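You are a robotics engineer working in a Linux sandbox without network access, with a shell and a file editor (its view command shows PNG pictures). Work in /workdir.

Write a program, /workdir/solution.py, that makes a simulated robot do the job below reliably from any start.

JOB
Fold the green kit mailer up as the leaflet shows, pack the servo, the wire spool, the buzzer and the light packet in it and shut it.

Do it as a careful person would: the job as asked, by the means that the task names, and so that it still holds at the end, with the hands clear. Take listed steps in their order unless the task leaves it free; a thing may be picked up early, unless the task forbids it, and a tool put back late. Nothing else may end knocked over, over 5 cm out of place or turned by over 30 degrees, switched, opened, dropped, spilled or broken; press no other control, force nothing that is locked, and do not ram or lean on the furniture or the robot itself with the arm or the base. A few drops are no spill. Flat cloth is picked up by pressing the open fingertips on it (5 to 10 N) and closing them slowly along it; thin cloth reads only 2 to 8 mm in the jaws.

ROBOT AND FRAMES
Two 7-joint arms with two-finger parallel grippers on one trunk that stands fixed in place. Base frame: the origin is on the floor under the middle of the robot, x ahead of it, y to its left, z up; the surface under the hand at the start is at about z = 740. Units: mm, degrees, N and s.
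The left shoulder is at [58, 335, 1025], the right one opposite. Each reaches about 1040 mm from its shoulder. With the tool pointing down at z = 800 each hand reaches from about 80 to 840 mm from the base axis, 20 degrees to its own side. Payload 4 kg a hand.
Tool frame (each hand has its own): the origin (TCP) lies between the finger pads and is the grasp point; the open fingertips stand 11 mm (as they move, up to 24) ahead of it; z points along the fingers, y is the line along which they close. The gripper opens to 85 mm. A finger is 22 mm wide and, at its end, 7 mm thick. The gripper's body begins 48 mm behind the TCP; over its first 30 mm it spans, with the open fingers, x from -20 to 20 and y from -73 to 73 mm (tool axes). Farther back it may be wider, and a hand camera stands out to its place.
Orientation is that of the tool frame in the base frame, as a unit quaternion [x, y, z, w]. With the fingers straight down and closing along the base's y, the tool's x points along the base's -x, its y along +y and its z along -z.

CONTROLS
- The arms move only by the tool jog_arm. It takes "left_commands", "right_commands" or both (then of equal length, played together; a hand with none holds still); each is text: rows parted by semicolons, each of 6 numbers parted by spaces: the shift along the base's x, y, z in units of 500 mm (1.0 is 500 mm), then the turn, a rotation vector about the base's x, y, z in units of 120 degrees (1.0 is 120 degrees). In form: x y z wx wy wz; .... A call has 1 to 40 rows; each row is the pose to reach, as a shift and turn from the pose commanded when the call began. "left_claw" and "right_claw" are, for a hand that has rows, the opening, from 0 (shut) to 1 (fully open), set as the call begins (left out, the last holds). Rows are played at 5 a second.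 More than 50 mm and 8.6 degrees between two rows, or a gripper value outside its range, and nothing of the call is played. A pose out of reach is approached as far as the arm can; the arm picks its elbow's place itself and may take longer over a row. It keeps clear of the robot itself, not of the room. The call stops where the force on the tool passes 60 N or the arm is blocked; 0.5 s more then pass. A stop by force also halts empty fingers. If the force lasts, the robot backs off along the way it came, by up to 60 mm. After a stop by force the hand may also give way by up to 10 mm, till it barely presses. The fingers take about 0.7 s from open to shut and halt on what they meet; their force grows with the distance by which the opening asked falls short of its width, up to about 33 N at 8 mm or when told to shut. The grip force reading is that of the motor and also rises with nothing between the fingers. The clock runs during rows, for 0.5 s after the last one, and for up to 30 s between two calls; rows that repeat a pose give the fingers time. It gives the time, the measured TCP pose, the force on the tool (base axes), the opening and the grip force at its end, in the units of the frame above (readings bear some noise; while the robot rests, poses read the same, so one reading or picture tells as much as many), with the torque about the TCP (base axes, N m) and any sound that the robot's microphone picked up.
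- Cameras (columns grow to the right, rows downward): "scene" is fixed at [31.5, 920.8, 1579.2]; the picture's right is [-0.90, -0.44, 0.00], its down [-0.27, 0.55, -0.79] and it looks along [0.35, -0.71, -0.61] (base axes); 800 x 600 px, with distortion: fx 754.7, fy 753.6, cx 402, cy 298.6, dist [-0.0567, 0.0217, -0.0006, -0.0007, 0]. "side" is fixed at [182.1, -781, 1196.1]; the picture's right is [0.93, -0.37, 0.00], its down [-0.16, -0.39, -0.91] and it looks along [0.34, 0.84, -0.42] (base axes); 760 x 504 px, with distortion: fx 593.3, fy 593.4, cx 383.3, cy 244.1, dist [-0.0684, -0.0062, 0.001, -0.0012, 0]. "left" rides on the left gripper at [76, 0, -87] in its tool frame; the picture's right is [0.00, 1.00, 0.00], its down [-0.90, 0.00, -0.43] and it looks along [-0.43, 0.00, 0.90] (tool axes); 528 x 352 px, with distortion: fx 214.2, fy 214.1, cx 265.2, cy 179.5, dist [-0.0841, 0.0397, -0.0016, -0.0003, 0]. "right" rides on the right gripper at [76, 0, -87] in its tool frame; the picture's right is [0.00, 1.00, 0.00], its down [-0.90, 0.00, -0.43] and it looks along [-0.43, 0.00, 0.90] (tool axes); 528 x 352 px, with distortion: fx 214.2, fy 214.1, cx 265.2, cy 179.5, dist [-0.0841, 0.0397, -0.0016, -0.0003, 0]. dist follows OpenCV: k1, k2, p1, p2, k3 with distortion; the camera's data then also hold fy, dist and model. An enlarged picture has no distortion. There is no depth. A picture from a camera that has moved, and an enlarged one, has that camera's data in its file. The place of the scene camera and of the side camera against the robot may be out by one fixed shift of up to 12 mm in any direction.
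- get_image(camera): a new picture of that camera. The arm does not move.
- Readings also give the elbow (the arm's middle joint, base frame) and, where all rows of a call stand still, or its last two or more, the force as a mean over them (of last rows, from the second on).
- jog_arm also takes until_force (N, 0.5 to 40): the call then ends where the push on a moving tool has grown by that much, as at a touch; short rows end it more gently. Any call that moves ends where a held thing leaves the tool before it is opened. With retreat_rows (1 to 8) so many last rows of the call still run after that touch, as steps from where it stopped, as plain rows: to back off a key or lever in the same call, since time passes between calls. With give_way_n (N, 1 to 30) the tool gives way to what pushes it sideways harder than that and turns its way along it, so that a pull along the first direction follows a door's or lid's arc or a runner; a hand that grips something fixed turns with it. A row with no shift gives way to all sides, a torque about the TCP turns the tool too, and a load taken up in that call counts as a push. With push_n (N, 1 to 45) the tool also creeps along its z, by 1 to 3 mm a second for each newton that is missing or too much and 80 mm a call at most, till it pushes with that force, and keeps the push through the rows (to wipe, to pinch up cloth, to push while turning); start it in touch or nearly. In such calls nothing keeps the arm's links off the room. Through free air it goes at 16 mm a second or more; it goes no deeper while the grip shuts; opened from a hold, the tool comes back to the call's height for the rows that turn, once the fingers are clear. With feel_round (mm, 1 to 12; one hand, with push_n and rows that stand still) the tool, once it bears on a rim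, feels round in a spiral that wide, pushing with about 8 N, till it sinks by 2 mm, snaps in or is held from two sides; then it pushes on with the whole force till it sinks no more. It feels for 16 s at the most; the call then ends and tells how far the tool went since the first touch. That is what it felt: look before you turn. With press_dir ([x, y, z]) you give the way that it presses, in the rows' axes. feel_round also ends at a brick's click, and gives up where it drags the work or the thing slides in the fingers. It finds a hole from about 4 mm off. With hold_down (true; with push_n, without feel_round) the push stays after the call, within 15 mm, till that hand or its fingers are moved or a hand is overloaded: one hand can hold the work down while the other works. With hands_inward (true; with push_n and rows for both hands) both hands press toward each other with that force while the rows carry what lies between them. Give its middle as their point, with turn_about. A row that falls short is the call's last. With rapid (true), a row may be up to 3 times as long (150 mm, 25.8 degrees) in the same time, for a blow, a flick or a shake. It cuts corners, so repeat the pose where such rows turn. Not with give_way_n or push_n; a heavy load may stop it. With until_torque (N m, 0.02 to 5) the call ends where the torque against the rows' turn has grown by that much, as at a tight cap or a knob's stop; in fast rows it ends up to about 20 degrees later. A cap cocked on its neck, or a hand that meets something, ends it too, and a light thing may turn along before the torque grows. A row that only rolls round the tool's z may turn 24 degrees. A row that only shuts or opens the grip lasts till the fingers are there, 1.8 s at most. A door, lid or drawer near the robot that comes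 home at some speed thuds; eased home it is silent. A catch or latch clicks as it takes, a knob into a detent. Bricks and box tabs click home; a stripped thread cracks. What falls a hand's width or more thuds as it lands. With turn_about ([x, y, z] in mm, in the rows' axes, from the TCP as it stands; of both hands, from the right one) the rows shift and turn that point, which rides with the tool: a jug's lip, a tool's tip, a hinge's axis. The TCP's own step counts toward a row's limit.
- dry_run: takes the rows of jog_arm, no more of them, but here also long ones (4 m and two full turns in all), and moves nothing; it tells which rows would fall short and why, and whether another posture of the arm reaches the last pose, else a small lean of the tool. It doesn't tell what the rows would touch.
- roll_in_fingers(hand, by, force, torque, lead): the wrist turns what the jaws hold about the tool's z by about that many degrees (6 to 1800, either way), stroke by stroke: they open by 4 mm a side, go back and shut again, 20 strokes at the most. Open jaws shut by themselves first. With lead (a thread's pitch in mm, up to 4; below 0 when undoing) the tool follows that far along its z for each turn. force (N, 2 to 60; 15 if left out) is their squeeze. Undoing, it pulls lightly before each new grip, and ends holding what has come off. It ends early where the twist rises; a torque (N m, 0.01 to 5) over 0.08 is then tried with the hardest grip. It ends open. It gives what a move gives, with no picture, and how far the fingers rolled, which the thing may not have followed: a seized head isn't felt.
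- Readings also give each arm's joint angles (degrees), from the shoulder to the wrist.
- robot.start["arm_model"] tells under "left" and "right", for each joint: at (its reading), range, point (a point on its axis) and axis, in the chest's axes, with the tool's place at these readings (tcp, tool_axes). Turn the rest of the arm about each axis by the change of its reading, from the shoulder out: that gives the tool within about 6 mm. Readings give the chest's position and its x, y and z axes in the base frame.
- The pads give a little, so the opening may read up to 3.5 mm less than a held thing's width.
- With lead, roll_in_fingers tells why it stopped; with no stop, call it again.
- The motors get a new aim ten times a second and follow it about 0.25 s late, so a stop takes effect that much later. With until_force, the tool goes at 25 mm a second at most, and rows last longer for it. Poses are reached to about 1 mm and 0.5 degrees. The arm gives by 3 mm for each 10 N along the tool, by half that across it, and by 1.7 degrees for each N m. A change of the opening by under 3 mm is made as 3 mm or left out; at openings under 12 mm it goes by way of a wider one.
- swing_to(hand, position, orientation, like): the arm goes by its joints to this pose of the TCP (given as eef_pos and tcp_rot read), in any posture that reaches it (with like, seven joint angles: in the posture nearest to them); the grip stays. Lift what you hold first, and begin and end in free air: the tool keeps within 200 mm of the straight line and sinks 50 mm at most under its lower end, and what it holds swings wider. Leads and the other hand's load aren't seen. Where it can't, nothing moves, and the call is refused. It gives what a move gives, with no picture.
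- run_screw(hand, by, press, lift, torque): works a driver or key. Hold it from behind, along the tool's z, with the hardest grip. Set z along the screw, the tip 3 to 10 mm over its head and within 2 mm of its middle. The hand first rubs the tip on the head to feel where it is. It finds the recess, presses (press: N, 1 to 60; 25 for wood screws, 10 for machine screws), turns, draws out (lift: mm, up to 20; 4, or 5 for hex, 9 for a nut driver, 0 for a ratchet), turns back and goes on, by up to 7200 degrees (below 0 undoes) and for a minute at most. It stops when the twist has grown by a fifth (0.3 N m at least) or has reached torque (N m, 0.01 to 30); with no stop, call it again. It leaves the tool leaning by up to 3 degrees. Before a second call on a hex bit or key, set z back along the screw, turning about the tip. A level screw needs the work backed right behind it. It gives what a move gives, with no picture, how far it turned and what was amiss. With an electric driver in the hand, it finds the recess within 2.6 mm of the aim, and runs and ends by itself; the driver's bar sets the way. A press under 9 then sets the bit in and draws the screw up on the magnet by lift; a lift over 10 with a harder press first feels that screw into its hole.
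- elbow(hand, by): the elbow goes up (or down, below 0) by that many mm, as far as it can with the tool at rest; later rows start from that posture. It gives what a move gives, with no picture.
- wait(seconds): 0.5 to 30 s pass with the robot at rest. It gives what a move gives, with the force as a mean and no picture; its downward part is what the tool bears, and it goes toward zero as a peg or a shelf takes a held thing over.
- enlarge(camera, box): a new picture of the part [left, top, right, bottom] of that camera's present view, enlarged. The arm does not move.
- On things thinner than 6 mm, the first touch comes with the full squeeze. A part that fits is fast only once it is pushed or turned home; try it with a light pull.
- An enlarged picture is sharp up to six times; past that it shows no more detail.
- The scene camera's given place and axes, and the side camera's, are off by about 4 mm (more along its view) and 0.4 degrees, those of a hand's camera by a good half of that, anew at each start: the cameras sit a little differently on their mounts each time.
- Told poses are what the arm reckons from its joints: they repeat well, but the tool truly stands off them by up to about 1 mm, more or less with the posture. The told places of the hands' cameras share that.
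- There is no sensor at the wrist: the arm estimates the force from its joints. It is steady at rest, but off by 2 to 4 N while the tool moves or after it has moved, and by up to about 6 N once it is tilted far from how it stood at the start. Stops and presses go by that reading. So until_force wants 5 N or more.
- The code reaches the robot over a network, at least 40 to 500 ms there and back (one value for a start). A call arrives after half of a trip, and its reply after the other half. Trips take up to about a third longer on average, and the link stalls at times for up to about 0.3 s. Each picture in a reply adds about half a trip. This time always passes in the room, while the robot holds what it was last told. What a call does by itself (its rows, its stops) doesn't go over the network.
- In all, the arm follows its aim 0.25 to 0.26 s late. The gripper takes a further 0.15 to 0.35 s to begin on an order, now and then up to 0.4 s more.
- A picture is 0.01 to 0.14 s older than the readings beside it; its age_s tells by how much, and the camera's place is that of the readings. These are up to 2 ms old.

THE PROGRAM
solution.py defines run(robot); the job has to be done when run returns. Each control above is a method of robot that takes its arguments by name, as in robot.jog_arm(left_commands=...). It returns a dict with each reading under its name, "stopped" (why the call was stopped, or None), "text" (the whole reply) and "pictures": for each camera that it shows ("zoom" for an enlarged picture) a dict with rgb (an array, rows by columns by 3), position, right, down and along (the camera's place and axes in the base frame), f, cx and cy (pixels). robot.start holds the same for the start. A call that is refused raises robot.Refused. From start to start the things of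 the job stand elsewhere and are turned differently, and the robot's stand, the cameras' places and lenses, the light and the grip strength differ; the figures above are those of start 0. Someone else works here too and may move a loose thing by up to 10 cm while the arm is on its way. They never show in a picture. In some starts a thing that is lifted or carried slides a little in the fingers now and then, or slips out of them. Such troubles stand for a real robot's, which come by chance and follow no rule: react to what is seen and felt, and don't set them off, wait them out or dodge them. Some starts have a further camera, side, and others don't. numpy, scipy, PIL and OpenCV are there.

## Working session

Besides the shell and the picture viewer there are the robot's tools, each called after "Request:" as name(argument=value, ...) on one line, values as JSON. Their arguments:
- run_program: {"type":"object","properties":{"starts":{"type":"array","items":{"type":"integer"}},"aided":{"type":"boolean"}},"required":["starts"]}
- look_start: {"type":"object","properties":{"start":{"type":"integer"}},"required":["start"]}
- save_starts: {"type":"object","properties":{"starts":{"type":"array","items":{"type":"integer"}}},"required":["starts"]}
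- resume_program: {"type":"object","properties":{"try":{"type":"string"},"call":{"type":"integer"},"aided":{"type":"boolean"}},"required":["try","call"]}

Start 0 reads:
time_s: 0.0
left_eef_pos: [551.6, 298.5, 980.1]
left_tcp_rot: [0.0, 1.0, 0.0, 0.001]
left_force: [0.0, 0.0, 0.0]
left_torque: [0.0, 0.0, 0.0]
left_finger_gap: 85.0
left_grip_force: 0.2
left_joint angles: [-23.7, 35.9, -47.7, 80.8, 26.7, 74.9, 154.6]
left_elbow: [279.0, 434.2, 1369.1]
right_eef_pos: [511.4, -183.8, 1001.3]
right_tcp_rot: [0.0, 1.0, 0.0, 0.0]
right_force: [0.0, 0.0, 0.0]
right_torque: [0.0, 0.0, 0.0]
right_finger_gap: 85.0
right_grip_force: 0.1
right_joint angles: [-10.3, 31.9, -46.9, 82.1, 23.5, 76.0, 142.1]
right_elbow: [274.0, -376.0, 1384.0]
chest position: [0.1, 0.0, 1024.7]
chest axes: [[1.0, 0.0004, 0.0], [-0.0004, 1.0, 0.0], [0.0, 0.0, 1.0]]
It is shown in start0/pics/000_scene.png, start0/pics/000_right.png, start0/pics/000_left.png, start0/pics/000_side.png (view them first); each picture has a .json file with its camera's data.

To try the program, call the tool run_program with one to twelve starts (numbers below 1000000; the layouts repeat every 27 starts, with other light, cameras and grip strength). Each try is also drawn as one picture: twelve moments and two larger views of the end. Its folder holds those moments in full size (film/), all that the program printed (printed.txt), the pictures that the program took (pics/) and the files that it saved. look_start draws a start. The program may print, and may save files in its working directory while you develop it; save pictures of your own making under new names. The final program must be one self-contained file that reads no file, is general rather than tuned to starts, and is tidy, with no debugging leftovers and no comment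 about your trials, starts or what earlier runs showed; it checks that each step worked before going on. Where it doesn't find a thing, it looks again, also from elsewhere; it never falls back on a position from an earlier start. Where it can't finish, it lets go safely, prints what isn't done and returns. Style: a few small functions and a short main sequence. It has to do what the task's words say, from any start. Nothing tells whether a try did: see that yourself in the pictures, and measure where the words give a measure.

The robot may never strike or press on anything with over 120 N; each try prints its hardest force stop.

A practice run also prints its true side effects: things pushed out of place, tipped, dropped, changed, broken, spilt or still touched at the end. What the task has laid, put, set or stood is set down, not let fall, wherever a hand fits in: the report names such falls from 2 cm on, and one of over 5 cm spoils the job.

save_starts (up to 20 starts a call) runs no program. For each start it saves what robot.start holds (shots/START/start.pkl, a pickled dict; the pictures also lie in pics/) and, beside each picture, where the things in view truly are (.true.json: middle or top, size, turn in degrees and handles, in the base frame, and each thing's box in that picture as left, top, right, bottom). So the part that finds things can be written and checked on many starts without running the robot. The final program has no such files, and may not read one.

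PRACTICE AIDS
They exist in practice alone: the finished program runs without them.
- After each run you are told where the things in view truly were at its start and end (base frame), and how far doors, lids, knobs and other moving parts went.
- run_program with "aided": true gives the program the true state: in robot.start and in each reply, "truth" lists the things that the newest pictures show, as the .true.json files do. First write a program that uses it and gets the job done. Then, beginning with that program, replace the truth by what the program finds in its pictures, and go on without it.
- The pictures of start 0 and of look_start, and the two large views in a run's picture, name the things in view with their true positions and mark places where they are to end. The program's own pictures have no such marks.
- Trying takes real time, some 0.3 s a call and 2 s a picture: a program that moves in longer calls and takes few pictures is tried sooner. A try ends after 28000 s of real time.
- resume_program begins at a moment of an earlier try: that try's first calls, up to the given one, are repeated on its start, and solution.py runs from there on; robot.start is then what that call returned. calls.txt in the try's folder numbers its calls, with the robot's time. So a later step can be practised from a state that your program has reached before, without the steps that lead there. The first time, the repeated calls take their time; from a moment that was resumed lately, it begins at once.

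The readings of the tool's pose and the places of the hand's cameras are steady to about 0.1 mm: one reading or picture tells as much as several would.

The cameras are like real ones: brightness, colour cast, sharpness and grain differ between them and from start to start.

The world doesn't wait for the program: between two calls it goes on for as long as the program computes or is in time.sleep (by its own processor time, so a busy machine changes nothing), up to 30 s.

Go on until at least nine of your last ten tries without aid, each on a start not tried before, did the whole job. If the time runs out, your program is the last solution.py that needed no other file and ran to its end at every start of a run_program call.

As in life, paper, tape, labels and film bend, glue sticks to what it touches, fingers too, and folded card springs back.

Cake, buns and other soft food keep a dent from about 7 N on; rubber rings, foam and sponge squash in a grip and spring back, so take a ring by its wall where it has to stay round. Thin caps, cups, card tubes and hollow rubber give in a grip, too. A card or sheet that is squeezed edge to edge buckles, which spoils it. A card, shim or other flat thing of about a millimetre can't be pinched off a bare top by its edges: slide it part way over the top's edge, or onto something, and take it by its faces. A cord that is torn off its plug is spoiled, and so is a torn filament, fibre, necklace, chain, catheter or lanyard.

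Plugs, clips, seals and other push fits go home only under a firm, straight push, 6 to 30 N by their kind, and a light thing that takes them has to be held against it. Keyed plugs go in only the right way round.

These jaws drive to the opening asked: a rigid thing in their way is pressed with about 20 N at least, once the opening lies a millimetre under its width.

```bash
cd /workdir; ls -laR . | head -50; cat start0/pics/*.json; nproc; free -g; python3 -c "import cv2, scipy, numpy; print(cv2.__version__, scipy.__version__, numpy.__version__)"
```

```text
.:
total 16
drwxr-xr-x  4 agent agent 4096 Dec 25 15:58 .
drwxr-xr-x 22 root  root  4096 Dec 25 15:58 ..
drwxr-xr-x  2 agent agent 4096 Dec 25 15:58 pics
drwxr-xr-x  3 agent agent 4096 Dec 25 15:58 start0

./pics:
total 8
drwxr-xr-x 2 agent agent 4096 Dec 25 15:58 .
drwxr-xr-x 4 agent agent 4096 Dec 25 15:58 ..

./start0:
total 12
drwxr-xr-x 3 agent agent 4096 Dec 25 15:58 .
drwxr-xr-x 4 agent agent 4096 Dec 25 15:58 ..
drwxr-xr-x 2 agent agent 4096 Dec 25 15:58 pics

./start0/pics:
total 1740
drwxr-xr-x 2 agent agent   4096 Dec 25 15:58 .
drwxr-xr-x 3 agent agent   4096 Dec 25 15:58 ..
-rw-r--r-- 1 agent agent    274 Jan  1  1970 000_left.json
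-rw-r--r-- 1 agent agent 234238 Jan  1  1970 000_left.png
-rw-r--r-- 1 agent agent    275 Jan  1  1970 000_right.json
-rw-r--r-- 1 agent agent 267633 Jan  1  1970 000_right.png
-rw-r--r-- 1 agent agent    275 Jan  1  1970 000_scene.json
-rw-r--r-- 1 agent agent 689990 Jan  1  1970 000_scene.png
-rw-r--r-- 1 agent agent    275 Jan  1  1970 000_side.json
-rw-r--r-- 1 agent agent 554806 Jan  1  1970 000_side.png
{"position": [475.9, 298.3, 1066.8], "right": [0.0006, 1.0, -0.0017], "down": [0.9017, 0.0002, 0.4323], "along": [0.4323, -0.0018, -0.9017], "f": 214.2, "cx": 265.2, "cy": 179.5, "fy": 214.1, "dist": [-0.0841, 0.0397, -0.0016, -0.0003, 0], "model": "radial", "age_s": 0.019}{"position": [435.4, -183.7, 1087.6], "right": [0.0004, 1.0, -0.0013], "down": [0.9024, 0.0001, 0.4309], "along": [0.4309, -0.0014, -0.9024], "f": 214.2, "cx": 265.2, "cy": 179.5, "fy": 214.1, "dist": [-0.0841, 0.0397, -0.0016, -0.0003, 0], "model": "radial", "age_s": 0.035}{"position": [31.5, 920.8, 1579.2], "right": [-0.8984, -0.4393, 0.0], "down": [-0.2687, 0.5496, -0.791], "along": [0.3475, -0.7106, -0.6118], "f": 754.7, "cx": 402.0, "cy": 298.6, "fy": 753.6, "dist": [-0.0567, 0.0217, -0.0006, -0.0007, 0], "model": "radial", "age_s": 0.042}{"position": [182.1, -781.0, 1196.1], "right": [0.9283, -0.3718, 0.0], "down": [-0.1576, -0.3936, -0.9057], "along": [0.3367, 0.8407, -0.424], "f": 593.3, "cx": 383.3, "cy": 244.1, "fy": 593.4, "dist": [-0.0684, -0.0062, 0.001, -0.0012, 0], "model": "radial", "age_s": 0.033}2
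               total        used        free      shared  buff/cache   available
Mem:               3           0           3           0           0           3
Swap:              0           0           0
4.12.0 1.16.1 2.3.5
```

View /workdir/start0/pics/000_scene.png

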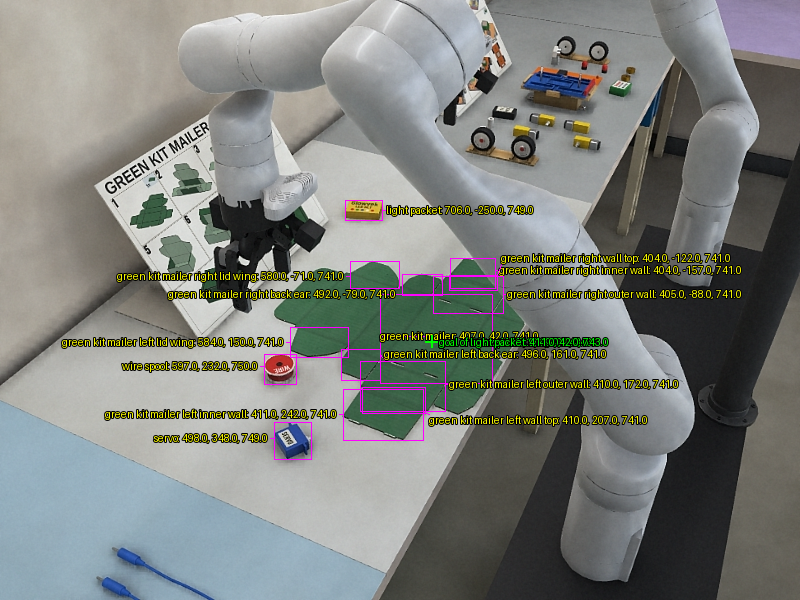

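View /workdir/start0/pics/000_right.png

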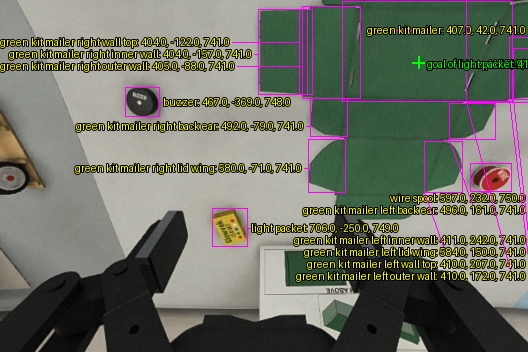

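View /workdir/start0/pics/000_left.png

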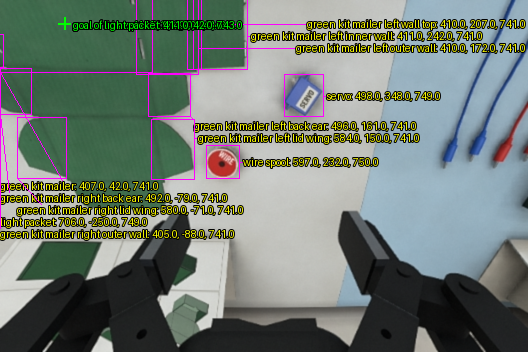

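View /workdir/start0/pics/000_side.png

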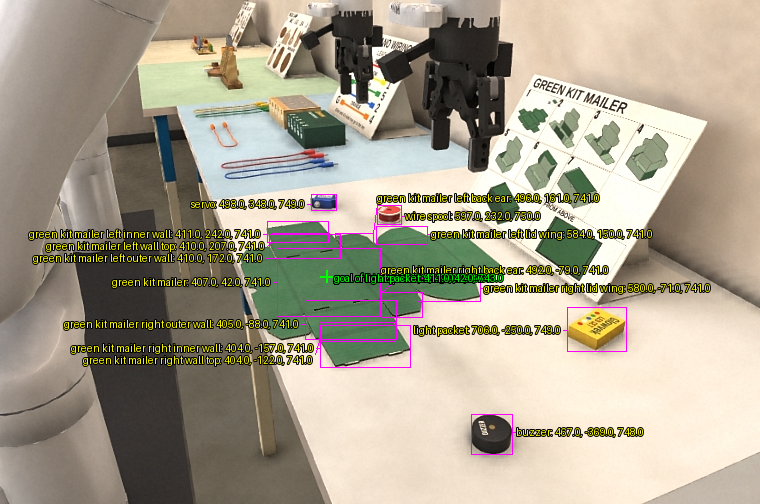

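Request:
save_starts(starts=[0,1,2,3,4,5,6,7,8,9,10,11,12,13,14,15,16,17,18,19])

```text
shots/0: start.pkl, pics/000_scene.true.json, pics/000_right.true.json, pics/000_left.true.json, pics/000_side.true.json
shots/1: start.pkl, pics/000_scene.true.json, pics/000_right.true.json, pics/000_left.true.json, pics/000_side.true.json
shots/2: start.pkl, pics/000_scene.true.json, pics/000_right.true.json, pics/000_left.true.json, pics/000_side.true.json
shots/3: start.pkl, pics/000_scene.true.json, pics/000_right.true.json, pics/000_left.true.json, pics/000_side.true.json
shots/4: start.pkl, pics/000_scene.true.json, pics/000_right.true.json, pics/000_left.true.json, pics/000_side.true.json
shots/5: start.pkl, pics/000_scene.true.json, pics/000_right.true.json, pics/000_left.true.json, pics/000_side.true.json
shots/6: start.pkl, pics/000_scene.true.json, pics/000_right.true.json, pics/000_left.true.json, pics/000_side.true.json
shots/7: start.pkl, pics/000_scene.true.json, pics/000_right.true.json, pics/000_left.true.json, pics/000_side.true.json
shots/8: start.pkl, pics/000_scene.true.json, pics/000_right.true.json, pics/000_left.true.json, pics/000_side.true.json
shots/9: start.pkl, pics/000_scene.true.json, pics/000_right.true.json, pics/000_left.true.json, pics/000_side.true.json
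shots/10: start.pkl, pics/000_scene.true.json, pics/000_right.true.json, pics/000_left.true.json, pics/000_side.true.json
shots/11: start.pkl, pics/000_scene.true.json, pics/000_right.true.json, pics/000_left.true.json, pics/000_side.true.json
shots/12: start.pkl, pics/000_scene.true.json, pics/000_right.true.json, pics/000_left.true.json, pics/000_side.true.json
shots/13: start.pkl, pics/000_scene.true.json, pics/000_right.true.json, pics/000_left.true.json, pics/000_side.true.json
shots/14: start.pkl, pics/000_scene.true.json, pics/000_right.true.json, pics/000_left.true.json, pics/000_side.true.json
shots/15: start.pkl, pics/000_scene.true.json, pics/000_right.true.json, pics/000_left.true.json, pics/000_side.true.json
shots/16: start.pkl, pics/000_scene.true.json, pics/000_right.true.json, pics/000_left.true.json, pics/000_side.true.json
shots/17: start.pkl, pics/000_scene.true.json, pics/000_right.true.json, pics/000_left.true.json, pics/000_side.true.json
shots/18: start.pkl, pics/000_scene.true.json, pics/000_right.true.json, pics/000_left.true.json, pics/000_side.true.json
shots/19: start.pkl, pics/000_scene.true.json, pics/000_right.true.json, pics/000_left.true.json, pics/000_side.true.json
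```

Request:
save_starts(starts=[20,21,22,23,24,25,26])

```text
shots/20: start.pkl, pics/000_scene.true.json, pics/000_right.true.json, pics/000_left.true.json, pics/000_side.true.json
shots/21: start.pkl, pics/000_scene.true.json, pics/000_right.true.json, pics/000_left.true.json, pics/000_side.true.json
shots/22: start.pkl, pics/000_scene.true.json, pics/000_right.true.json, pics/000_left.true.json, pics/000_side.true.json
shots/23: start.pkl, pics/000_scene.true.json, pics/000_right.true.json, pics/000_left.true.json, pics/000_side.true.json
shots/24: start.pkl, pics/000_scene.true.json, pics/000_right.true.json, pics/000_left.true.json, pics/000_side.true.json
shots/25: start.pkl, pics/000_scene.true.json, pics/000_right.true.json, pics/000_left.true.json, pics/000_side.true.json
shots/26: start.pkl, pics/000_scene.true.json, pics/000_right.true.json, pics/000_left.true.json, pics/000_side.true.json
```

```bash
cd /workdir; ls shots/0 shots/0/pics; cat shots/0/pics/000_scene.true.json; echo; python3 -c "
import pickle
d=pickle.load(open('shots/0/start.pkl','rb'))
for k,v in d.items():
    if k=='pictures':
        for c,p in v.items(): print(c,{a:(b if a!='rgb' else b.shape) for a,b in p.items()})
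    else: print(k,':',v)
"
```

```text
shots/0:
pics
start.pkl

shots/0/pics:
000_left.json
000_left.png
000_left.true.json
000_right.json
000_right.png
000_right.true.json
000_scene.json
000_scene.png
000_scene.true.json
000_side.json
000_side.png
000_side.true.json
{"time_s": 0.0, "things": [{"name": "green kit mailer", "centre": [407.0, 42.0, 741.0], "size": [196.0, 113.0, 3.0], "yaw": -91.0, "tilt": 0, "foot_top_z": [740.0, 743.0], "box": [380, 294, 492, 383]}, {"name": "servo", "centre": [498.0, 348.0, 749.0], "size": [54.0, 43.0, 19.0], "yaw": 148.0, "tilt": 0, "foot_top_z": [740.0, 759.0], "box": [274, 422, 311, 459]}, {"name": "green kit mailer inside", "top": [411.0, 42.0, 743.0], "size": [152.0, 86.0], "yaw": -91.0}, {"name": "wire spool", "centre": [597.0, 232.0, 750.0], "size": [48.0, 48.0, 20.0], "yaw": 51.0, "tilt": 0, "foot_top_z": [740.0, 760.0], "box": [264, 354, 296, 384]}, {"name": "buzzer", "centre": [467.0, -369.0, 748.0], "size": [42.0, 42.0, 17.0], "yaw": 72.0, "tilt": 0, "foot_top_z": [740.0, 757.0]}, {"name": "light packet", "centre": [706.0, -250.0, 749.0], "size": [70.0, 45.0, 18.0], "yaw": -162.0, "tilt": 0, "foot_top_z": [740.0, 758.0], "box": [345, 200, 382, 220]}, {"name": "green kit mailer right back ear", "centre": [492.0, -79.0, 741.0], "handles": [[488.0, -98.0, 741.0]], "moves": "turns", "axis": [-1.0, 0.02, 0.0], "pivot": [494.0, -54.0, 741.0], "now": 0.0, "shut_open": [90.0, 0.0], "box": [402, 274, 442, 295]}, {"name": "green kit mailer left back ear", "centre": [496.0, 161.0, 741.0], "handles": [[492.0, 180.0, 741.0]], "moves": "turns", "axis": [1.0, -0.02, 0.0], "pivot": [498.0, 136.0, 741.0], "now": 0.0, "shut_open": [90.0, 0.0], "box": [341, 349, 380, 380]}, {"name": "green kit mailer left inner wall", "centre": [411.0, 242.0, 741.0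], "handles": [[411.0, 265.0, 741.0]], "moves": "turns", "axis": [1.0, -0.02, 0.0], "pivot": [410.0, 211.0, 741.0], "now": 0.0, "shut_open": [90.0, 0.0], "box": [343, 389, 423, 440]}, {"name": "green kit mailer right inner wall", "centre": [404.0, -157.0, 741.0], "handles": [[404.0, -180.0, 741.0]], "moves": "turns", "axis": [-1.0, 0.02, 0.0], "pivot": [404.0, -126.0, 741.0], "now": 0.0, "shut_open": [90.0, 0.0], "box": [450, 258, 495, 288]}, {"name": "green kit mailer left lid wing", "centre": [584.0, 150.0, 741.0], "handles": [[596.0, 172.0, 741.0]], "moves": "turns", "axis": [1.0, -0.02, 0.0], "pivot": [582.0, 127.0, 741.0], "now": 0.0, "shut_open": [90.0, 0.0], "box": [290, 327, 348, 357]}, {"name": "green kit mailer right wall top", "centre": [404.0, -122.0, 741.0], "moves": "turns", "axis": [-1.0, 0.02, 0.0], "pivot": [405.0, -119.0, 741.0], "now": 0.0, "shut_open": [90.0, 0.0], "box": [449, 275, 497, 290]}, {"name": "green kit mailer right lid wing", "centre": [580.0, -71.0, 741.0], "handles": [[591.0, -94.0, 741.0]], "moves": "turns", "axis": [-1.0, 0.02, 0.0], "pivot": [579.0, -47.0, 741.0], "now": 0.0, "shut_open": [90.0, 0.0], "box": [350, 261, 399, 288]}, {"name": "green kit mailer left wall top", "centre": [410.0, 207.0, 741.0], "moves": "turns", "axis": [1.0, -0.02, 0.0], "pivot": [410.0, 204.0, 741.0], "now": 0.0, "shut_open": [90.0, 0.0], "box": [362, 387, 425, 413]}, {"name": "green kit mailer right outer wall", "centre": [405.0, -88.0, 741.0], "moves": "turns", "axis": [-1.0, 0.02, 0.0], "pivot": [406.0, -56.0, 741.0], "now": -0.0, "shut_open": [90.0, 0.0], "box": [433, 276, 503, 313]}, {"name": "green kit mailer left outer wall", "centre": [410.0, 172.0, 741.0], "moves": "turns", "axis": [1.0, -0.02, 0.0], "pivot": [409.0, 141.0, 741.0], "now": -0.0, "shut_open":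 [90.0, 0.0], "box": [360, 361, 445, 411]}]}
stopped : None
text : time_s: 0.0
left_eef_pos: [551.6, 298.5, 980.1]
left_tcp_rot: [0.0, 1.0, 0.0, 0.001]
left_force: [0.0, 0.0, 0.0]
left_torque: [0.0, 0.0, 0.0]
left_finger_gap: 85.0
left_grip_force: 0.2
left_joint angles: [-23.7, 35.9, -47.7, 80.8, 26.7, 74.9, 154.6]
left_elbow: [279.0, 434.2, 1369.1]
right_eef_pos: [511.4, -183.8, 1001.3]
right_tcp_rot: [0.0, 1.0, 0.0, 0.0]
right_force: [0.0, 0.0, 0.0]
right_torque: [0.0, 0.0, 0.0]
right_finger_gap: 85.0
right_grip_force: 0.1
right_joint angles: [-10.3, 31.9, -46.9, 82.1, 23.5, 76.0, 142.1]
right_elbow: [274.0, -376.0, 1384.0]
chest position: [0.1, 0.0, 1024.7]
chest axes: [[1.0, 0.0004, 0.0], [-0.0004, 1.0, 0.0], [0.0, 0.0, 1.0]]
time_s : 0.0
left_eef_pos : [551.6, 298.5, 980.1]
left_tcp_rot : [0.0, 1.0, 0.0, 0.001]
left_force : [0.0, 0.0, 0.0]
left_torque : [0.0, 0.0, 0.0]
left_finger_gap : 85.0
left_grip_force : 0.2
left_joint angles : [-23.7, 35.9, -47.7, 80.8, 26.7, 74.9, 154.6]
left_elbow : [279.0, 434.2, 1369.1]
right_eef_pos : [511.4, -183.8, 1001.3]
right_tcp_rot : [0.0, 1.0, 0.0, 0.0]
right_force : [0.0, 0.0, 0.0]
right_torque : [0.0, 0.0, 0.0]
right_finger_gap : 85.0
right_grip_force : 0.1
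right_joint angles : [-10.3, 31.9, -46.9, 82.1, 23.5, 76.0, 142.1]
right_elbow : [274.0, -376.0, 1384.0]
chest position : [0.1, 0.0, 1024.7]
chest axes : [[1.0, 0.0004, 0.0], [-0.0004, 1.0, 0.0], [0.0, 0.0, 1.0]]
scene {'position': array([  31.5,  920.8, 1579.2]), 'right': array([-0.8984, -0.4393,  0.    ]), 'down': array([-0.2687,  0.5496, -0.791 ]), 'along': array([ 0.3475, -0.7106, -0.6118]), 'f': 754.7, 'cx': 402.0, 'cy': 298.6, 'fy': 753.6, 'dist': array([-0.0567,  0.0217, -0.0006, -0.0007,  0.    ]), 'model': 'radial', 'age_s': 0.042, 'rgb': (600, 800, 3)}
right {'position': array([ 435.4, -183.7, 1087.6]), 'right': array([ 4.0e-04,  1.0e+00, -1.3e-03]), 'down': array([9.024e-01, 1.000e-04, 4.309e-01]), 'along': array([ 0.4309, -0.0014, -0.9024]), 'f': 214.2, 'cx': 265.2, 'cy': 179.5, 'fy': 214.1, 'dist': array([-0.0841,  0.0397, -0.0016, -0.0003,  0.    ]), 'model': 'radial', 'age_s': 0.035, 'rgb': (352, 528, 3)}
left {'position': array([ 475.9,  298.3, 1066.8]), 'right': array([ 6.0e-04,  1.0e+00, -1.7e-03]), 'down': array([9.017e-01, 2.000e-04, 4.323e-01]), 'along': array([ 0.4323, -0.0018, -0.9017]), 'f': 214.2, 'cx': 265.2, 'cy': 179.5, 'fy': 214.1, 'dist': array([-0.0841,  0.0397, -0.0016, -0.0003,  0.    ]), 'model': 'radial', 'age_s': 0.019, 'rgb': (352, 528, 3)}
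side {'position': array([ 182.1, -781. , 1196.1]), 'right': array([ 0.9283, -0.3718,  0.    ]), 'down': array([-0.1576, -0.3936, -0.9057]), 'along': array([ 0.3367,  0.8407, -0.424 ]), 'f': 593.3, 'cx': 383.3, 'cy': 244.1, 'fy': 593.4, 'dist': array([-0.0684, -0.0062,  0.001 , -0.0012,  0.    ]), 'model': 'radial', 'age_s': 0.033, 'rgb': (504, 760, 3)}
arm_model : {'left': {'at': [-23.69, 35.85, -47.69, 80.85, 26.67, 74.85, 154.57], 'range': [[-175.0, 175.0], [-126.0, 126.0], [-175.0, 175.0], [2.0, 145.0], [-175.0, 175.0], [-117.0, 117.0], [-175.0, 175.0]], 'point': [[60.0, 330.0, -128.4], [57.8, 334.9, 0.0], [168.1, 390.3, 170.5], [279.2, 434.3, 343.8], [459.1, 342.4, 292.3], [551.4, 298.3, 264.8], [551.5, 298.1, 97.3]], 'axis': [[0.0, 0.0, -1.0], [-0.4018, 0.9157, 0.0], [0.5363, 0.2353, 0.8105], [0.2785, 0.8572, -0.4331], [0.8719, -0.4148, -0.2602], [0.4296, 0.903, 0.0002], [0.0011, -0.0002, -1.0]], 'slides': [False, False, False, False, False, False, False], 'tcp': [551.7, 298.1, -44.7], 'tool_axes': [[-1.0, 0.0002, -0.0011], [0.0002, 1.0, -0.0003], [0.0011, -0.0002, -1.0]]}, 'right': {'at': [-10.33, 31.92, -46.92, 82.14, 23.47, 76.02, 142.09], 'range': [[-175.0, 175.0], [-126.0, 126.0], [-175.0, 175.0], [2.0, 145.0], [-175.0, 175.0], [-117.0, 117.0], [-175.0, 175.0]], 'point': [[60.0, -330.0, -128.4], [59.0, -335.3, 0.0], [167.3, -361.5, 178.6], [273.7, -376.5, 359.6], [430.2, -247.3, 311.7], [511.2, -184.0, 286.1], [511.1, -183.9, 118.6]], 'axis': [[0.0, 0.0, 1.0], [0.1793, 0.9838, 0.0], [-0.5202, 0.0948, -0.8488], [-0.4875, 0.7831, 0.3863], [-0.7658, -0.5959, 0.2417], [-0.6142, 0.7892, -0.0002], [-0.0001, 0.0002, 1.0]], 'slides': [False, False, False, False, False, False, False], 'tcp': [511.1, -183.9, -23.4], 'tool_axes': [[-1.0, 0.0002, -0.0001], [0.0002, 1.0, -0.0002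], [0.0001, -0.0002, -1.0]]}}
```

```bash
cd /workdir; cat > t_truth.py <<'E'
import json,glob,pickle
for s in range(27):
    T={}
    for f in glob.glob(f'shots/{s}/pics/*.true.json'):
        for t in json.load(open(f))['things']: T[t['name']]=t
    d=pickle.load(open(f'shots/{s}/start.pkl','rb'))
    print(s, list(d['pictures']), d['left_eef_pos'],d['right_eef_pos'], d['chest position'])
    for n in ['green kit mailer','servo','wire spool','buzzer','light packet']:
        t=T.get(n)
        print('    ',n, (t['centre'],t['size'],t['yaw'],t['foot_top_z']) if t else None)
    print('    ',[n for n in T if n not in ['green kit mailer','servo','wire spool','buzzer','light packet'] and not n.startswith('green kit')])
E
python3 t_truth.py
```

```text
0 ['scene', 'right', 'left', 'side'] [551.6, 298.5, 980.1] [511.4, -183.8, 1001.3] [0.1, 0.0, 1024.7]
     green kit mailer ([407.0, 42.0, 741.0], [196.0, 113.0, 3.0], -91.0, [740.0, 743.0])
     servo ([498.0, 348.0, 749.0], [54.0, 43.0, 19.0], 148.0, [740.0, 759.0])
     wire spool ([597.0, 232.0, 750.0], [48.0, 48.0, 20.0], 51.0, [740.0, 760.0])
     buzzer ([467.0, -369.0, 748.0], [42.0, 42.0, 17.0], 72.0, [740.0, 757.0])
     light packet ([706.0, -250.0, 749.0], [70.0, 45.0, 18.0], -162.0, [740.0, 758.0])
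     []
1 ['scene', 'right', 'left', 'side'] [530.9, 116.1, 1009.8] [498.8, -335.4, 983.2] [0.1, -0.1, 1025.0]
     green kit mailer ([321.0, -24.0, 741.0], [196.0, 113.0, 3.0], -64.0, [740.0, 743.0])
     servo ([312.0, 317.0, 749.0], [54.0, 43.0, 19.0], 172.0, [740.0, 759.0])
     wire spool ([492.0, 276.0, 750.0], [48.0, 48.0, 20.0], -35.0, [740.0, 760.0])
     buzzer ([459.0, -379.0, 748.0], [42.0, 42.0, 17.0], -138.0, [740.0, 757.0])
     light packet ([334.0, -411.0, 749.0], [70.0, 45.0, 18.0], 178.0, [740.0, 758.0])
     ['leaflet']
2 ['scene', 'right', 'left', 'side'] [465.7, 279.5, 1042.2] [510.7, -184.2, 1049.9] [-0.1, 0.0, 1024.6]
     green kit mailer ([413.0, 53.0, 741.0], [196.0, 113.0, 3.0], -94.0, [740.0, 743.0])
     servo ([568.0, 396.0, 749.0], [54.0, 43.0, 19.0], -136.0, [740.0, 759.0])
     wire spool ([555.0, 276.0, 750.0], [48.0, 48.0, 20.0], 125.0, [740.0, 760.0])
     buzzer ([602.0, -167.0, 748.0], [42.0, 42.0, 17.0], 133.0, [740.0, 757.0])
     light packet ([415.0, -247.0, 749.0], [70.0, 45.0, 18.0], -45.0, [740.0, 758.0])
     []
3 ['scene', 'right', 'left', 'side'] [445.3, 112.0, 1049.7] [501.1, -376.9, 1015.7] [0.0, 0.1, 1025.0]
     green kit mailer ([353.0, -69.0, 741.0], [196.0, 113.0, 3.0], -78.0, [740.0, 743.0])
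     servo ([443.0, 199.0, 749.0], [54.0, 43.0, 19.0], 46.0, [740.0, 759.0])
     wire spool ([573.0, 167.0, 750.0], [48.0, 48.0, 20.0], -162.0, [740.0, 760.0])
     buzzer ([468.0, -345.0, 748.0], [42.0, 42.0, 17.0], -88.0, [740.0, 757.0])
     light packet ([287.0, -415.0, 749.0], [70.0, 45.0, 18.0], 111.0, [740.0, 758.0])
     []
4 ['scene', 'right', 'left', 'side'] [484.2, 245.5, 1074.3] [426.9, -170.0, 1062.5] [-0.0, -0.1, 1024.6]
     green kit mailer ([327.0, 8.0, 741.0], [196.0, 113.0, 3.0], -84.0, [740.0, 743.0])
     servo ([617.0, 330.0, 749.0], [54.0, 43.0, 19.0], -37.0, [740.0, 759.0])
     wire spool ([484.0, 236.0, 750.0], [48.0, 48.0, 20.0], -162.0, [740.0, 760.0])
     buzzer ([580.0, -191.0, 748.0], [42.0, 42.0, 17.0], -55.0, [740.0, 757.0])
     light packet ([456.0, -225.0, 749.0], [70.0, 45.0, 18.0], 168.0, [740.0, 758.0])
     []
5 ['scene', 'right', 'left', 'side'] [494.5, 386.3, 1026.1] [521.5, -152.7, 980.6] [0.1, 0.0, 1024.6]
     green kit mailer ([406.0, 92.0, 741.0], [196.0, 113.0, 3.0], -73.0, [740.0, 743.0])
     servo ([579.0, 380.0, 749.0], [54.0, 43.0, 19.0], -178.0, [740.0, 759.0])
     wire spool ([644.0, 305.0, 750.0], [48.0, 48.0, 20.0], 148.0, [740.0, 760.0])
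     buzzer ([618.0, -76.0, 748.0], [42.0, 42.0, 17.0], 148.0, [740.0, 757.0])
     light packet ([495.0, -228.0, 749.0], [70.0, 45.0, 18.0], -58.0, [740.0, 758.0])
     []
6 ['scene', 'right', 'left', 'side'] [560.5, 315.6, 982.4] [530.5, -238.7, 1006.8] [-0.1, 0.1, 1024.6]
     green kit mailer ([449.0, 9.0, 741.0], [196.0, 113.0, 3.0], -116.0, [740.0, 743.0])
     servo ([594.0, 271.0, 749.0], [54.0, 43.0, 19.0], -177.0, [740.0, 759.0])
     wire spool ([617.0, 391.0, 750.0], [48.0, 48.0, 20.0], 46.0, [740.0, 760.0])
     buzzer ([610.0, -266.0, 748.0], [42.0, 42.0, 17.0], 90.0, [740.0, 757.0])
     light packet ([374.0, -277.0, 749.0], [70.0, 45.0, 18.0], -44.0, [740.0, 758.0])
     []
7 ['scene', 'right', 'left', 'side'] [560.7, 387.3, 1001.7] [518.1, -164.9, 1007.1] [0.1, -0.0, 1025.0]
     green kit mailer ([362.0, 75.0, 741.0], [196.0, 113.0, 3.0], -94.0, [740.0, 743.0])
     servo ([482.0, 383.0, 749.0], [54.0, 43.0, 19.0], -99.0, [740.0, 759.0])
     wire spool ([525.0, 263.0, 750.0], [48.0, 48.0, 20.0], 125.0, [740.0, 760.0])
     buzzer ([394.0, -276.0, 748.0], [42.0, 42.0, 17.0], -99.0, [740.0, 757.0])
     light packet ([525.0, -252.0, 749.0], [70.0, 45.0, 18.0], 5.0, [740.0, 758.0])
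     []
8 ['scene', 'right', 'left', 'side'] [501.4, 209.8, 977.7] [494.2, -226.9, 1043.0] [0.1, 0.3, 1024.8]
     green kit mailer ([405.0, -1.0, 741.0], [196.0, 113.0, 3.0], -67.0, [740.0, 743.0])
     servo ([439.0, 254.0, 749.0], [54.0, 43.0, 19.0], -139.0, [740.0, 759.0])
     wire spool ([591.0, 285.0, 750.0], [48.0, 48.0, 20.0], -120.0, [740.0, 760.0])
     buzzer ([670.0, -338.0, 748.0], [42.0, 42.0, 17.0], -159.0, [740.0, 757.0])
     light packet ([618.0, -181.0, 749.0], [70.0, 45.0, 18.0], -6.0, [740.0, 758.0])
     []
9 ['scene', 'right', 'left', 'side'] [514.8, 173.4, 1020.5] [413.9, -199.8, 1081.5] [-0.0, -0.0, 1024.9]
     green kit mailer ([452.0, -45.0, 741.0], [196.0, 113.0, 3.0], -65.0, [740.0, 743.0])
     servo ([556.0, 279.0, 749.0], [54.0, 43.0, 19.0], -121.0, [740.0, 759.0])
     wire spool ([466.0, 256.0, 750.0], [48.0, 48.0, 20.0], 56.0, [740.0, 760.0])
     buzzer ([662.0, -185.0, 748.0], [42.0, 42.0, 17.0], 149.0, [740.0, 757.0])
     light packet ([395.0, -298.0, 749.0], [70.0, 45.0, 18.0], 77.0, [740.0, 758.0])
     []
10 ['scene', 'right', 'left', 'side'] [455.3, 297.6, 1033.9] [535.4, -88.6, 1002.2] [-0.2, 0.2, 1024.8]
     green kit mailer ([435.0, 109.0, 741.0], [196.0, 113.0, 3.0], -83.0, [740.0, 743.0])
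     servo ([545.0, 367.0, 749.0], [54.0, 43.0, 19.0], -69.0, [740.0, 759.0])
     wire spool ([637.0, 439.0, 750.0], [48.0, 48.0, 20.0], 120.0, [740.0, 760.0])
     buzzer ([600.0, -153.0, 748.0], [42.0, 42.0, 17.0], 13.0, [740.0, 757.0])
     light packet ([700.0, -192.0, 749.0], [70.0, 45.0, 18.0], -94.0, [740.0, 758.0])
     []
11 ['scene', 'right', 'left', 'side'] [556.3, 289.6, 974.8] [523.1, -146.9, 1027.7] [-0.1, -0.0, 1024.8]
     green kit mailer ([489.0, 33.0, 741.0], [196.0, 113.0, 3.0], -101.0, [740.0, 743.0])
     servo ([632.0, 261.0, 749.0], [54.0, 43.0, 19.0], -104.0, [740.0, 759.0])
     wire spool ([445.0, 339.0, 750.0], [48.0, 48.0, 20.0], -16.0, [740.0, 760.0])
     buzzer ([656.0, -347.0, 748.0], [42.0, 42.0, 17.0], -4.0, [740.0, 757.0])
     light packet ([583.0, -242.0, 749.0], [70.0, 45.0, 18.0], -9.0, [740.0, 758.0])
     []
12 ['scene', 'right', 'left', 'side'] [424.6, 176.6, 1067.6] [474.0, -265.4, 1005.3] [-0.1, 0.1, 1024.6]
     green kit mailer ([398.0, 58.0, 741.0], [196.0, 113.0, 3.0], -103.0, [740.0, 743.0])
     servo ([615.0, 233.0, 749.0], [54.0, 43.0, 19.0], 99.0, [740.0, 759.0])
     wire spool ([707.0, 226.0, 750.0], [48.0, 48.0, 20.0], -161.0, [740.0, 760.0])
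     buzzer ([545.0, -271.0, 748.0], [42.0, 42.0, 17.0], -15.0, [740.0, 757.0])
     light packet ([433.0, -435.0, 749.0], [70.0, 45.0, 18.0], 167.0, [740.0, 758.0])
     []
13 ['scene', 'right', 'left', 'side'] [512.7, 388.4, 1026.9] [536.8, -81.4, 976.8] [-0.0, -0.0, 1024.7]
     green kit mailer ([397.0, 135.0, 741.0], [196.0, 113.0, 3.0], -55.0, [740.0, 743.0])
     servo ([500.0, 412.0, 749.0], [54.0, 43.0, 19.0], -111.0, [740.0, 759.0])
     wire spool ([376.0, 378.0, 750.0], [48.0, 48.0, 20.0], 20.0, [740.0, 760.0])
     buzzer ([496.0, -224.0, 748.0], [42.0, 42.0, 17.0], -34.0, [740.0, 757.0])
     light packet ([552.0, -138.0, 749.0], [70.0, 45.0, 18.0], -62.0, [740.0, 758.0])
     ['leaflet']
14 ['scene', 'right', 'left', 'side'] [519.7, 159.3, 998.9] [503.7, -206.2, 1028.1] [0.1, -0.2, 1024.8]
     green kit mailer ([409.0, -39.0, 741.0], [196.0, 113.0, 3.0], -70.0, [740.0, 743.0])
     servo ([549.0, 329.0, 749.0], [54.0, 43.0, 19.0], 139.0, [740.0, 759.0])
     wire spool ([484.0, 199.0, 750.0], [48.0, 48.0, 20.0], 64.0, [740.0, 760.0])
     buzzer ([595.0, -292.0, 748.0], [42.0, 42.0, 17.0], -168.0, [740.0, 757.0])
     light packet ([345.0, -289.0, 749.0], [70.0, 45.0, 18.0], 68.0, [740.0, 758.0])
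     []
15 ['scene', 'right', 'left', 'side'] [556.9, 288.6, 975.5] [495.1, -224.1, 1055.6] [0.0, -0.0, 1024.9]
     green kit mailer ([446.0, 33.0, 741.0], [196.0, 113.0, 3.0], -119.0, [740.0, 743.0])
     servo ([585.0, 407.0, 749.0], [54.0, 43.0, 19.0], -78.0, [740.0, 759.0])
     wire spool ([697.0, 259.0, 750.0], [48.0, 48.0, 20.0], 170.0, [740.0, 760.0])
     buzzer ([714.0, -351.0, 748.0], [42.0, 42.0, 17.0], 9.0, [740.0, 757.0])
     light packet ([372.0, -341.0, 749.0], [70.0, 45.0, 18.0], -91.0, [740.0, 758.0])
     []
16 ['scene', 'right', 'left', 'side'] [502.0, 490.6, 1072.9] [452.6, -81.0, 1071.7] [0.2, 0.1, 1024.8]
     green kit mailer ([320.0, 157.0, 741.0], [196.0, 113.0, 3.0], -80.0, [740.0, 743.0])
     servo ([471.0, 472.0, 749.0], [54.0, 43.0, 19.0], 153.0, [740.0, 759.0])
     wire spool ([604.0, 334.0, 750.0], [48.0, 48.0, 20.0], 78.0, [740.0, 760.0])
     buzzer ([420.0, -128.0, 748.0], [42.0, 42.0, 17.0], -170.0, [740.0, 757.0])
     light packet ([279.0, -240.0, 749.0], [70.0, 45.0, 18.0], -5.0, [740.0, 758.0])
     ['blue plug', 'leaflet']
17 ['scene', 'right', 'left', 'side'] [491.2, 232.6, 1004.9] [420.8, -185.5, 1075.1] [0.1, 0.1, 1024.9]
     green kit mailer ([352.0, -18.0, 741.0], [196.0, 113.0, 3.0], -106.0, [740.0, 743.0])
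     servo ([504.0, 345.0, 749.0], [54.0, 43.0, 19.0], 13.0, [740.0, 759.0])
     wire spool ([349.0, 268.0, 750.0], [48.0, 48.0, 20.0], 29.0, [740.0, 760.0])
     buzzer ([576.0, -229.0, 748.0], [42.0, 42.0, 17.0], -65.0, [740.0, 757.0])
     light packet ([383.0, -336.0, 749.0], [70.0, 45.0, 18.0], -97.0, [740.0, 758.0])
     []
18 ['scene', 'right', 'left', 'side'] [492.0, 230.7, 1019.7] [499.9, -212.9, 997.0] [0.0, 0.0, 1025.0]
     green kit mailer ([370.0, 1.0, 741.0], [196.0, 113.0, 3.0], -117.0, [740.0, 743.0])
     servo ([420.0, 344.0, 749.0], [54.0, 43.0, 19.0], 56.0, [740.0, 759.0])
     wire spool ([602.0, 359.0, 750.0], [48.0, 48.0, 20.0], -164.0, [740.0, 760.0])
     buzzer ([611.0, -355.0, 748.0], [42.0, 42.0, 17.0], 66.0, [740.0, 757.0])
     light packet ([497.0, -268.0, 749.0], [70.0, 45.0, 18.0], 146.0, [740.0, 758.0])
     []
19 ['scene', 'right', 'left', 'side'] [515.9, 346.4, 989.7] [498.5, -335.5, 983.3] [-0.1, 0.1, 1024.7]
     green kit mailer ([311.0, 53.0, 741.0], [196.0, 113.0, 3.0], -74.0, [740.0, 743.0])
     servo ([404.0, 365.0, 749.0], [54.0, 43.0, 19.0], 163.0, [740.0, 759.0])
     wire spool ([510.0, 294.0, 750.0], [48.0, 48.0, 20.0], 137.0, [740.0, 760.0])
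     buzzer ([338.0, -268.0, 748.0], [42.0, 42.0, 17.0], -65.0, [740.0, 757.0])
     light packet ([513.0, -177.0, 749.0], [70.0, 45.0, 18.0], -16.0, [740.0, 758.0])
     ['rover wheel', 'wheel cradle']
20 ['scene', 'right', 'left', 'side'] [512.0, 181.8, 971.7] [496.8, -219.7, 1009.2] [-0.0, -0.1, 1024.9]
     green kit mailer ([320.0, -31.0, 741.0], [196.0, 113.0, 3.0], -80.0, [740.0, 743.0])
     servo ([419.0, 325.0, 749.0], [54.0, 43.0, 19.0], 137.0, [740.0, 759.0])
     wire spool ([403.0, 245.0, 750.0], [48.0, 48.0, 20.0], 87.0, [740.0, 760.0])
     buzzer ([477.0, -311.0, 748.0], [42.0, 42.0, 17.0], -17.0, [740.0, 757.0])
     light packet ([586.0, -235.0, 749.0], [70.0, 45.0, 18.0], 16.0, [740.0, 758.0])
     ['leaflet']
21 ['scene', 'right', 'left', 'side'] [421.2, 183.1, 1069.4] [519.4, -159.9, 1032.9] [-0.0, 0.1, 1024.7]
     green kit mailer ([352.0, 9.0, 741.0], [196.0, 113.0, 3.0], -94.0, [740.0, 743.0])
     servo ([385.0, 313.0, 749.0], [54.0, 43.0, 19.0], 52.0, [740.0, 759.0])
     wire spool ([552.0, 303.0, 750.0], [48.0, 48.0, 20.0], -97.0, [740.0, 760.0])
     buzzer ([523.0, -250.0, 748.0], [42.0, 42.0, 17.0], -92.0, [740.0, 757.0])
     light packet ([384.0, -303.0, 749.0], [70.0, 45.0, 18.0], -77.0, [740.0, 758.0])
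     []
22 ['scene', 'right', 'left', 'side'] [489.5, 236.6, 1056.9] [524.6, -141.5, 996.6] [-0.1, -0.1, 1024.8]
     green kit mailer ([352.0, 72.0, 741.0], [196.0, 113.0, 3.0], -111.0, [740.0, 743.0])
     servo ([407.0, 387.0, 749.0], [54.0, 43.0, 19.0], -40.0, [740.0, 759.0])
     wire spool ([582.0, 264.0, 750.0], [48.0, 48.0, 20.0], -17.0, [740.0, 760.0])
     buzzer ([500.0, -290.0, 748.0], [42.0, 42.0, 17.0], 38.0, [740.0, 757.0])
     light packet ([618.0, -210.0, 749.0], [70.0, 45.0, 18.0], 161.0, [740.0, 758.0])
     []
23 ['scene', 'right', 'left', 'side'] [520.8, 154.4, 1001.5] [498.7, -335.5, 1001.8] [-0.1, -0.1, 1024.8]
     green kit mailer ([318.0, -18.0, 741.0], [196.0, 113.0, 3.0], -111.0, [740.0, 743.0])
     servo ([575.0, 197.0, 749.0], [54.0, 43.0, 19.0], -4.0, [740.0, 759.0])
     wire spool ([296.0, 299.0, 750.0], [48.0, 48.0, 20.0], -121.0, [740.0, 760.0])
     buzzer ([328.0, -304.0, 748.0], [42.0, 42.0, 17.0], 166.0, [740.0, 757.0])
     light packet ([446.0, -396.0, 749.0], [70.0, 45.0, 18.0], -147.0, [740.0, 758.0])
     []
24 ['scene', 'right', 'left', 'side'] [495.7, 221.8, 991.5] [506.0, -198.3, 978.4] [-0.1, -0.1, 1024.8]
     green kit mailer ([317.0, 10.0, 741.0], [196.0, 113.0, 3.0], -89.0, [740.0, 743.0])
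     servo ([415.0, 286.0, 749.0], [54.0, 43.0, 19.0], 97.0, [740.0, 759.0])
     wire spool ([531.0, 265.0, 750.0], [48.0, 48.0, 20.0], -140.0, [740.0, 760.0])
     buzzer ([606.0, -196.0, 748.0], [42.0, 42.0, 17.0], 93.0, [740.0, 757.0])
     light packet ([487.0, -267.0, 749.0], [70.0, 45.0, 18.0], 116.0, [740.0, 758.0])
     []
25 ['scene', 'right', 'left', 'side'] [520.8, 153.2, 1038.7] [509.9, -364.7, 1022.4] [-0.2, 0.0, 1024.8]
     green kit mailer ([422.0, -55.0, 741.0], [196.0, 113.0, 3.0], -124.0, [740.0, 743.0])
     servo ([569.0, 264.0, 749.0], [54.0, 43.0, 19.0], 14.0, [740.0, 759.0])
     wire spool ([592.0, 187.0, 750.0], [48.0, 48.0, 20.0], 178.0, [740.0, 760.0])
     buzzer ([451.0, -317.0, 748.0], [42.0, 42.0, 17.0], -102.0, [740.0, 757.0])
     light packet ([406.0, -520.0, 749.0], [70.0, 45.0, 18.0], 150.0, [740.0, 758.0])
     []
26 ['scene', 'right', 'left', 'side'] [421.1, 184.9, 1069.7] [427.1, -170.9, 1078.7] [-0.0, -0.2, 1024.8]
     green kit mailer ([404.0, 3.0, 741.0], [196.0, 113.0, 3.0], -61.0, [740.0, 743.0])
     servo ([472.0, 264.0, 749.0], [54.0, 43.0, 19.0], -29.0, [740.0, 759.0])
     wire spool ([606.0, 259.0, 750.0], [48.0, 48.0, 20.0], -7.0, [740.0, 760.0])
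     buzzer ([425.0, -317.0, 748.0], [42.0, 42.0, 17.0], 151.0, [740.0, 757.0])
     light packet ([667.0, -195.0, 749.0], [70.0, 45.0, 18.0], -107.0, [740.0, 758.0])
     []
```

View /workdir/shots/0/pics/000_side.png

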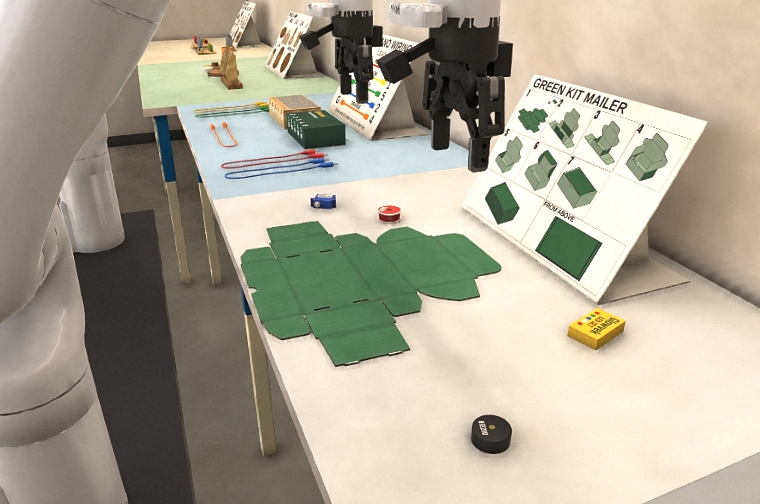

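```bash
cd /workdir; cat > solution.py <<'E'
import numpy as np, cv2, pickle
from scipy.spatial.transform import Rotation as Rot
def run(robot):
    def sv(n,p):
        cv2.imwrite(n+'.png',p['rgb'][:,:,::-1]); pickle.dump(p,open(n+'.pkl','wb'))
    r=robot.enlarge(camera='side',box=[455,65,715,310]); print(r['text']); sv('leaf',r['pictures']['zoom'])
    r=robot.enlarge(camera='side',box=[495,85,605,185]); sv('leaf_a',r['pictures']['zoom'])
    r=robot.enlarge(camera='side',box=[570,95,690,195]); sv('leaf_b',r['pictures']['zoom'])
    r=robot.enlarge(camera='side',box=[480,130,610,230]); sv('leaf_c',r['pictures']['zoom'])
    r=robot.enlarge(camera='side',box=[230,200,520,380]); sv('blank',r['pictures']['zoom'])
    # left hand aside, right hand looks
    r=robot.swing_to(hand='left',position=[450,450,1000],orientation=[0,1,0,0]); print(r['text'])
    R=Rot.from_euler('y',25.5,degrees=True)*Rot.from_quat([0,1,0,0])
    print(R.as_matrix())
    r=robot.swing_to(hand='right',position=[540,40,950],orientation=list(R.as_quat())); print(r['text'])
    r=robot.get_image(camera='right'); print(r.keys()); sv('top',r['pictures']['right'])
    r=robot.enlarge(camera='right',box=[100,0,428,300]); sv('topz',r['pictures']['zoom'])
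    R=Rot.from_euler('y',-35,degrees=True)*Rot.from_quat([0,1,0,0])
    r=robot.swing_to(hand='right',position=[600,40,1000],orientation=list(R.as_quat())); print(r['text'])
    r=robot.get_image(camera='right'); sv('lf',r['pictures']['right'])
    r=robot.enlarge(camera='right',box=[150,0,380,200]); sv('lfz',r['pictures']['zoom'])
    r=robot.jog_arm(right_commands='0 0 0.02 0 0 0',right_claw=0.0); print(r['text'], r.keys(), r['pictures'].keys())
    r=robot.wait(seconds=1); print(r['text'])
    r=robot.get_image(camera='side'); sv('side2',r['pictures']['side'])
    print(r.get('truth'))
E
```

```text
(no output)
```

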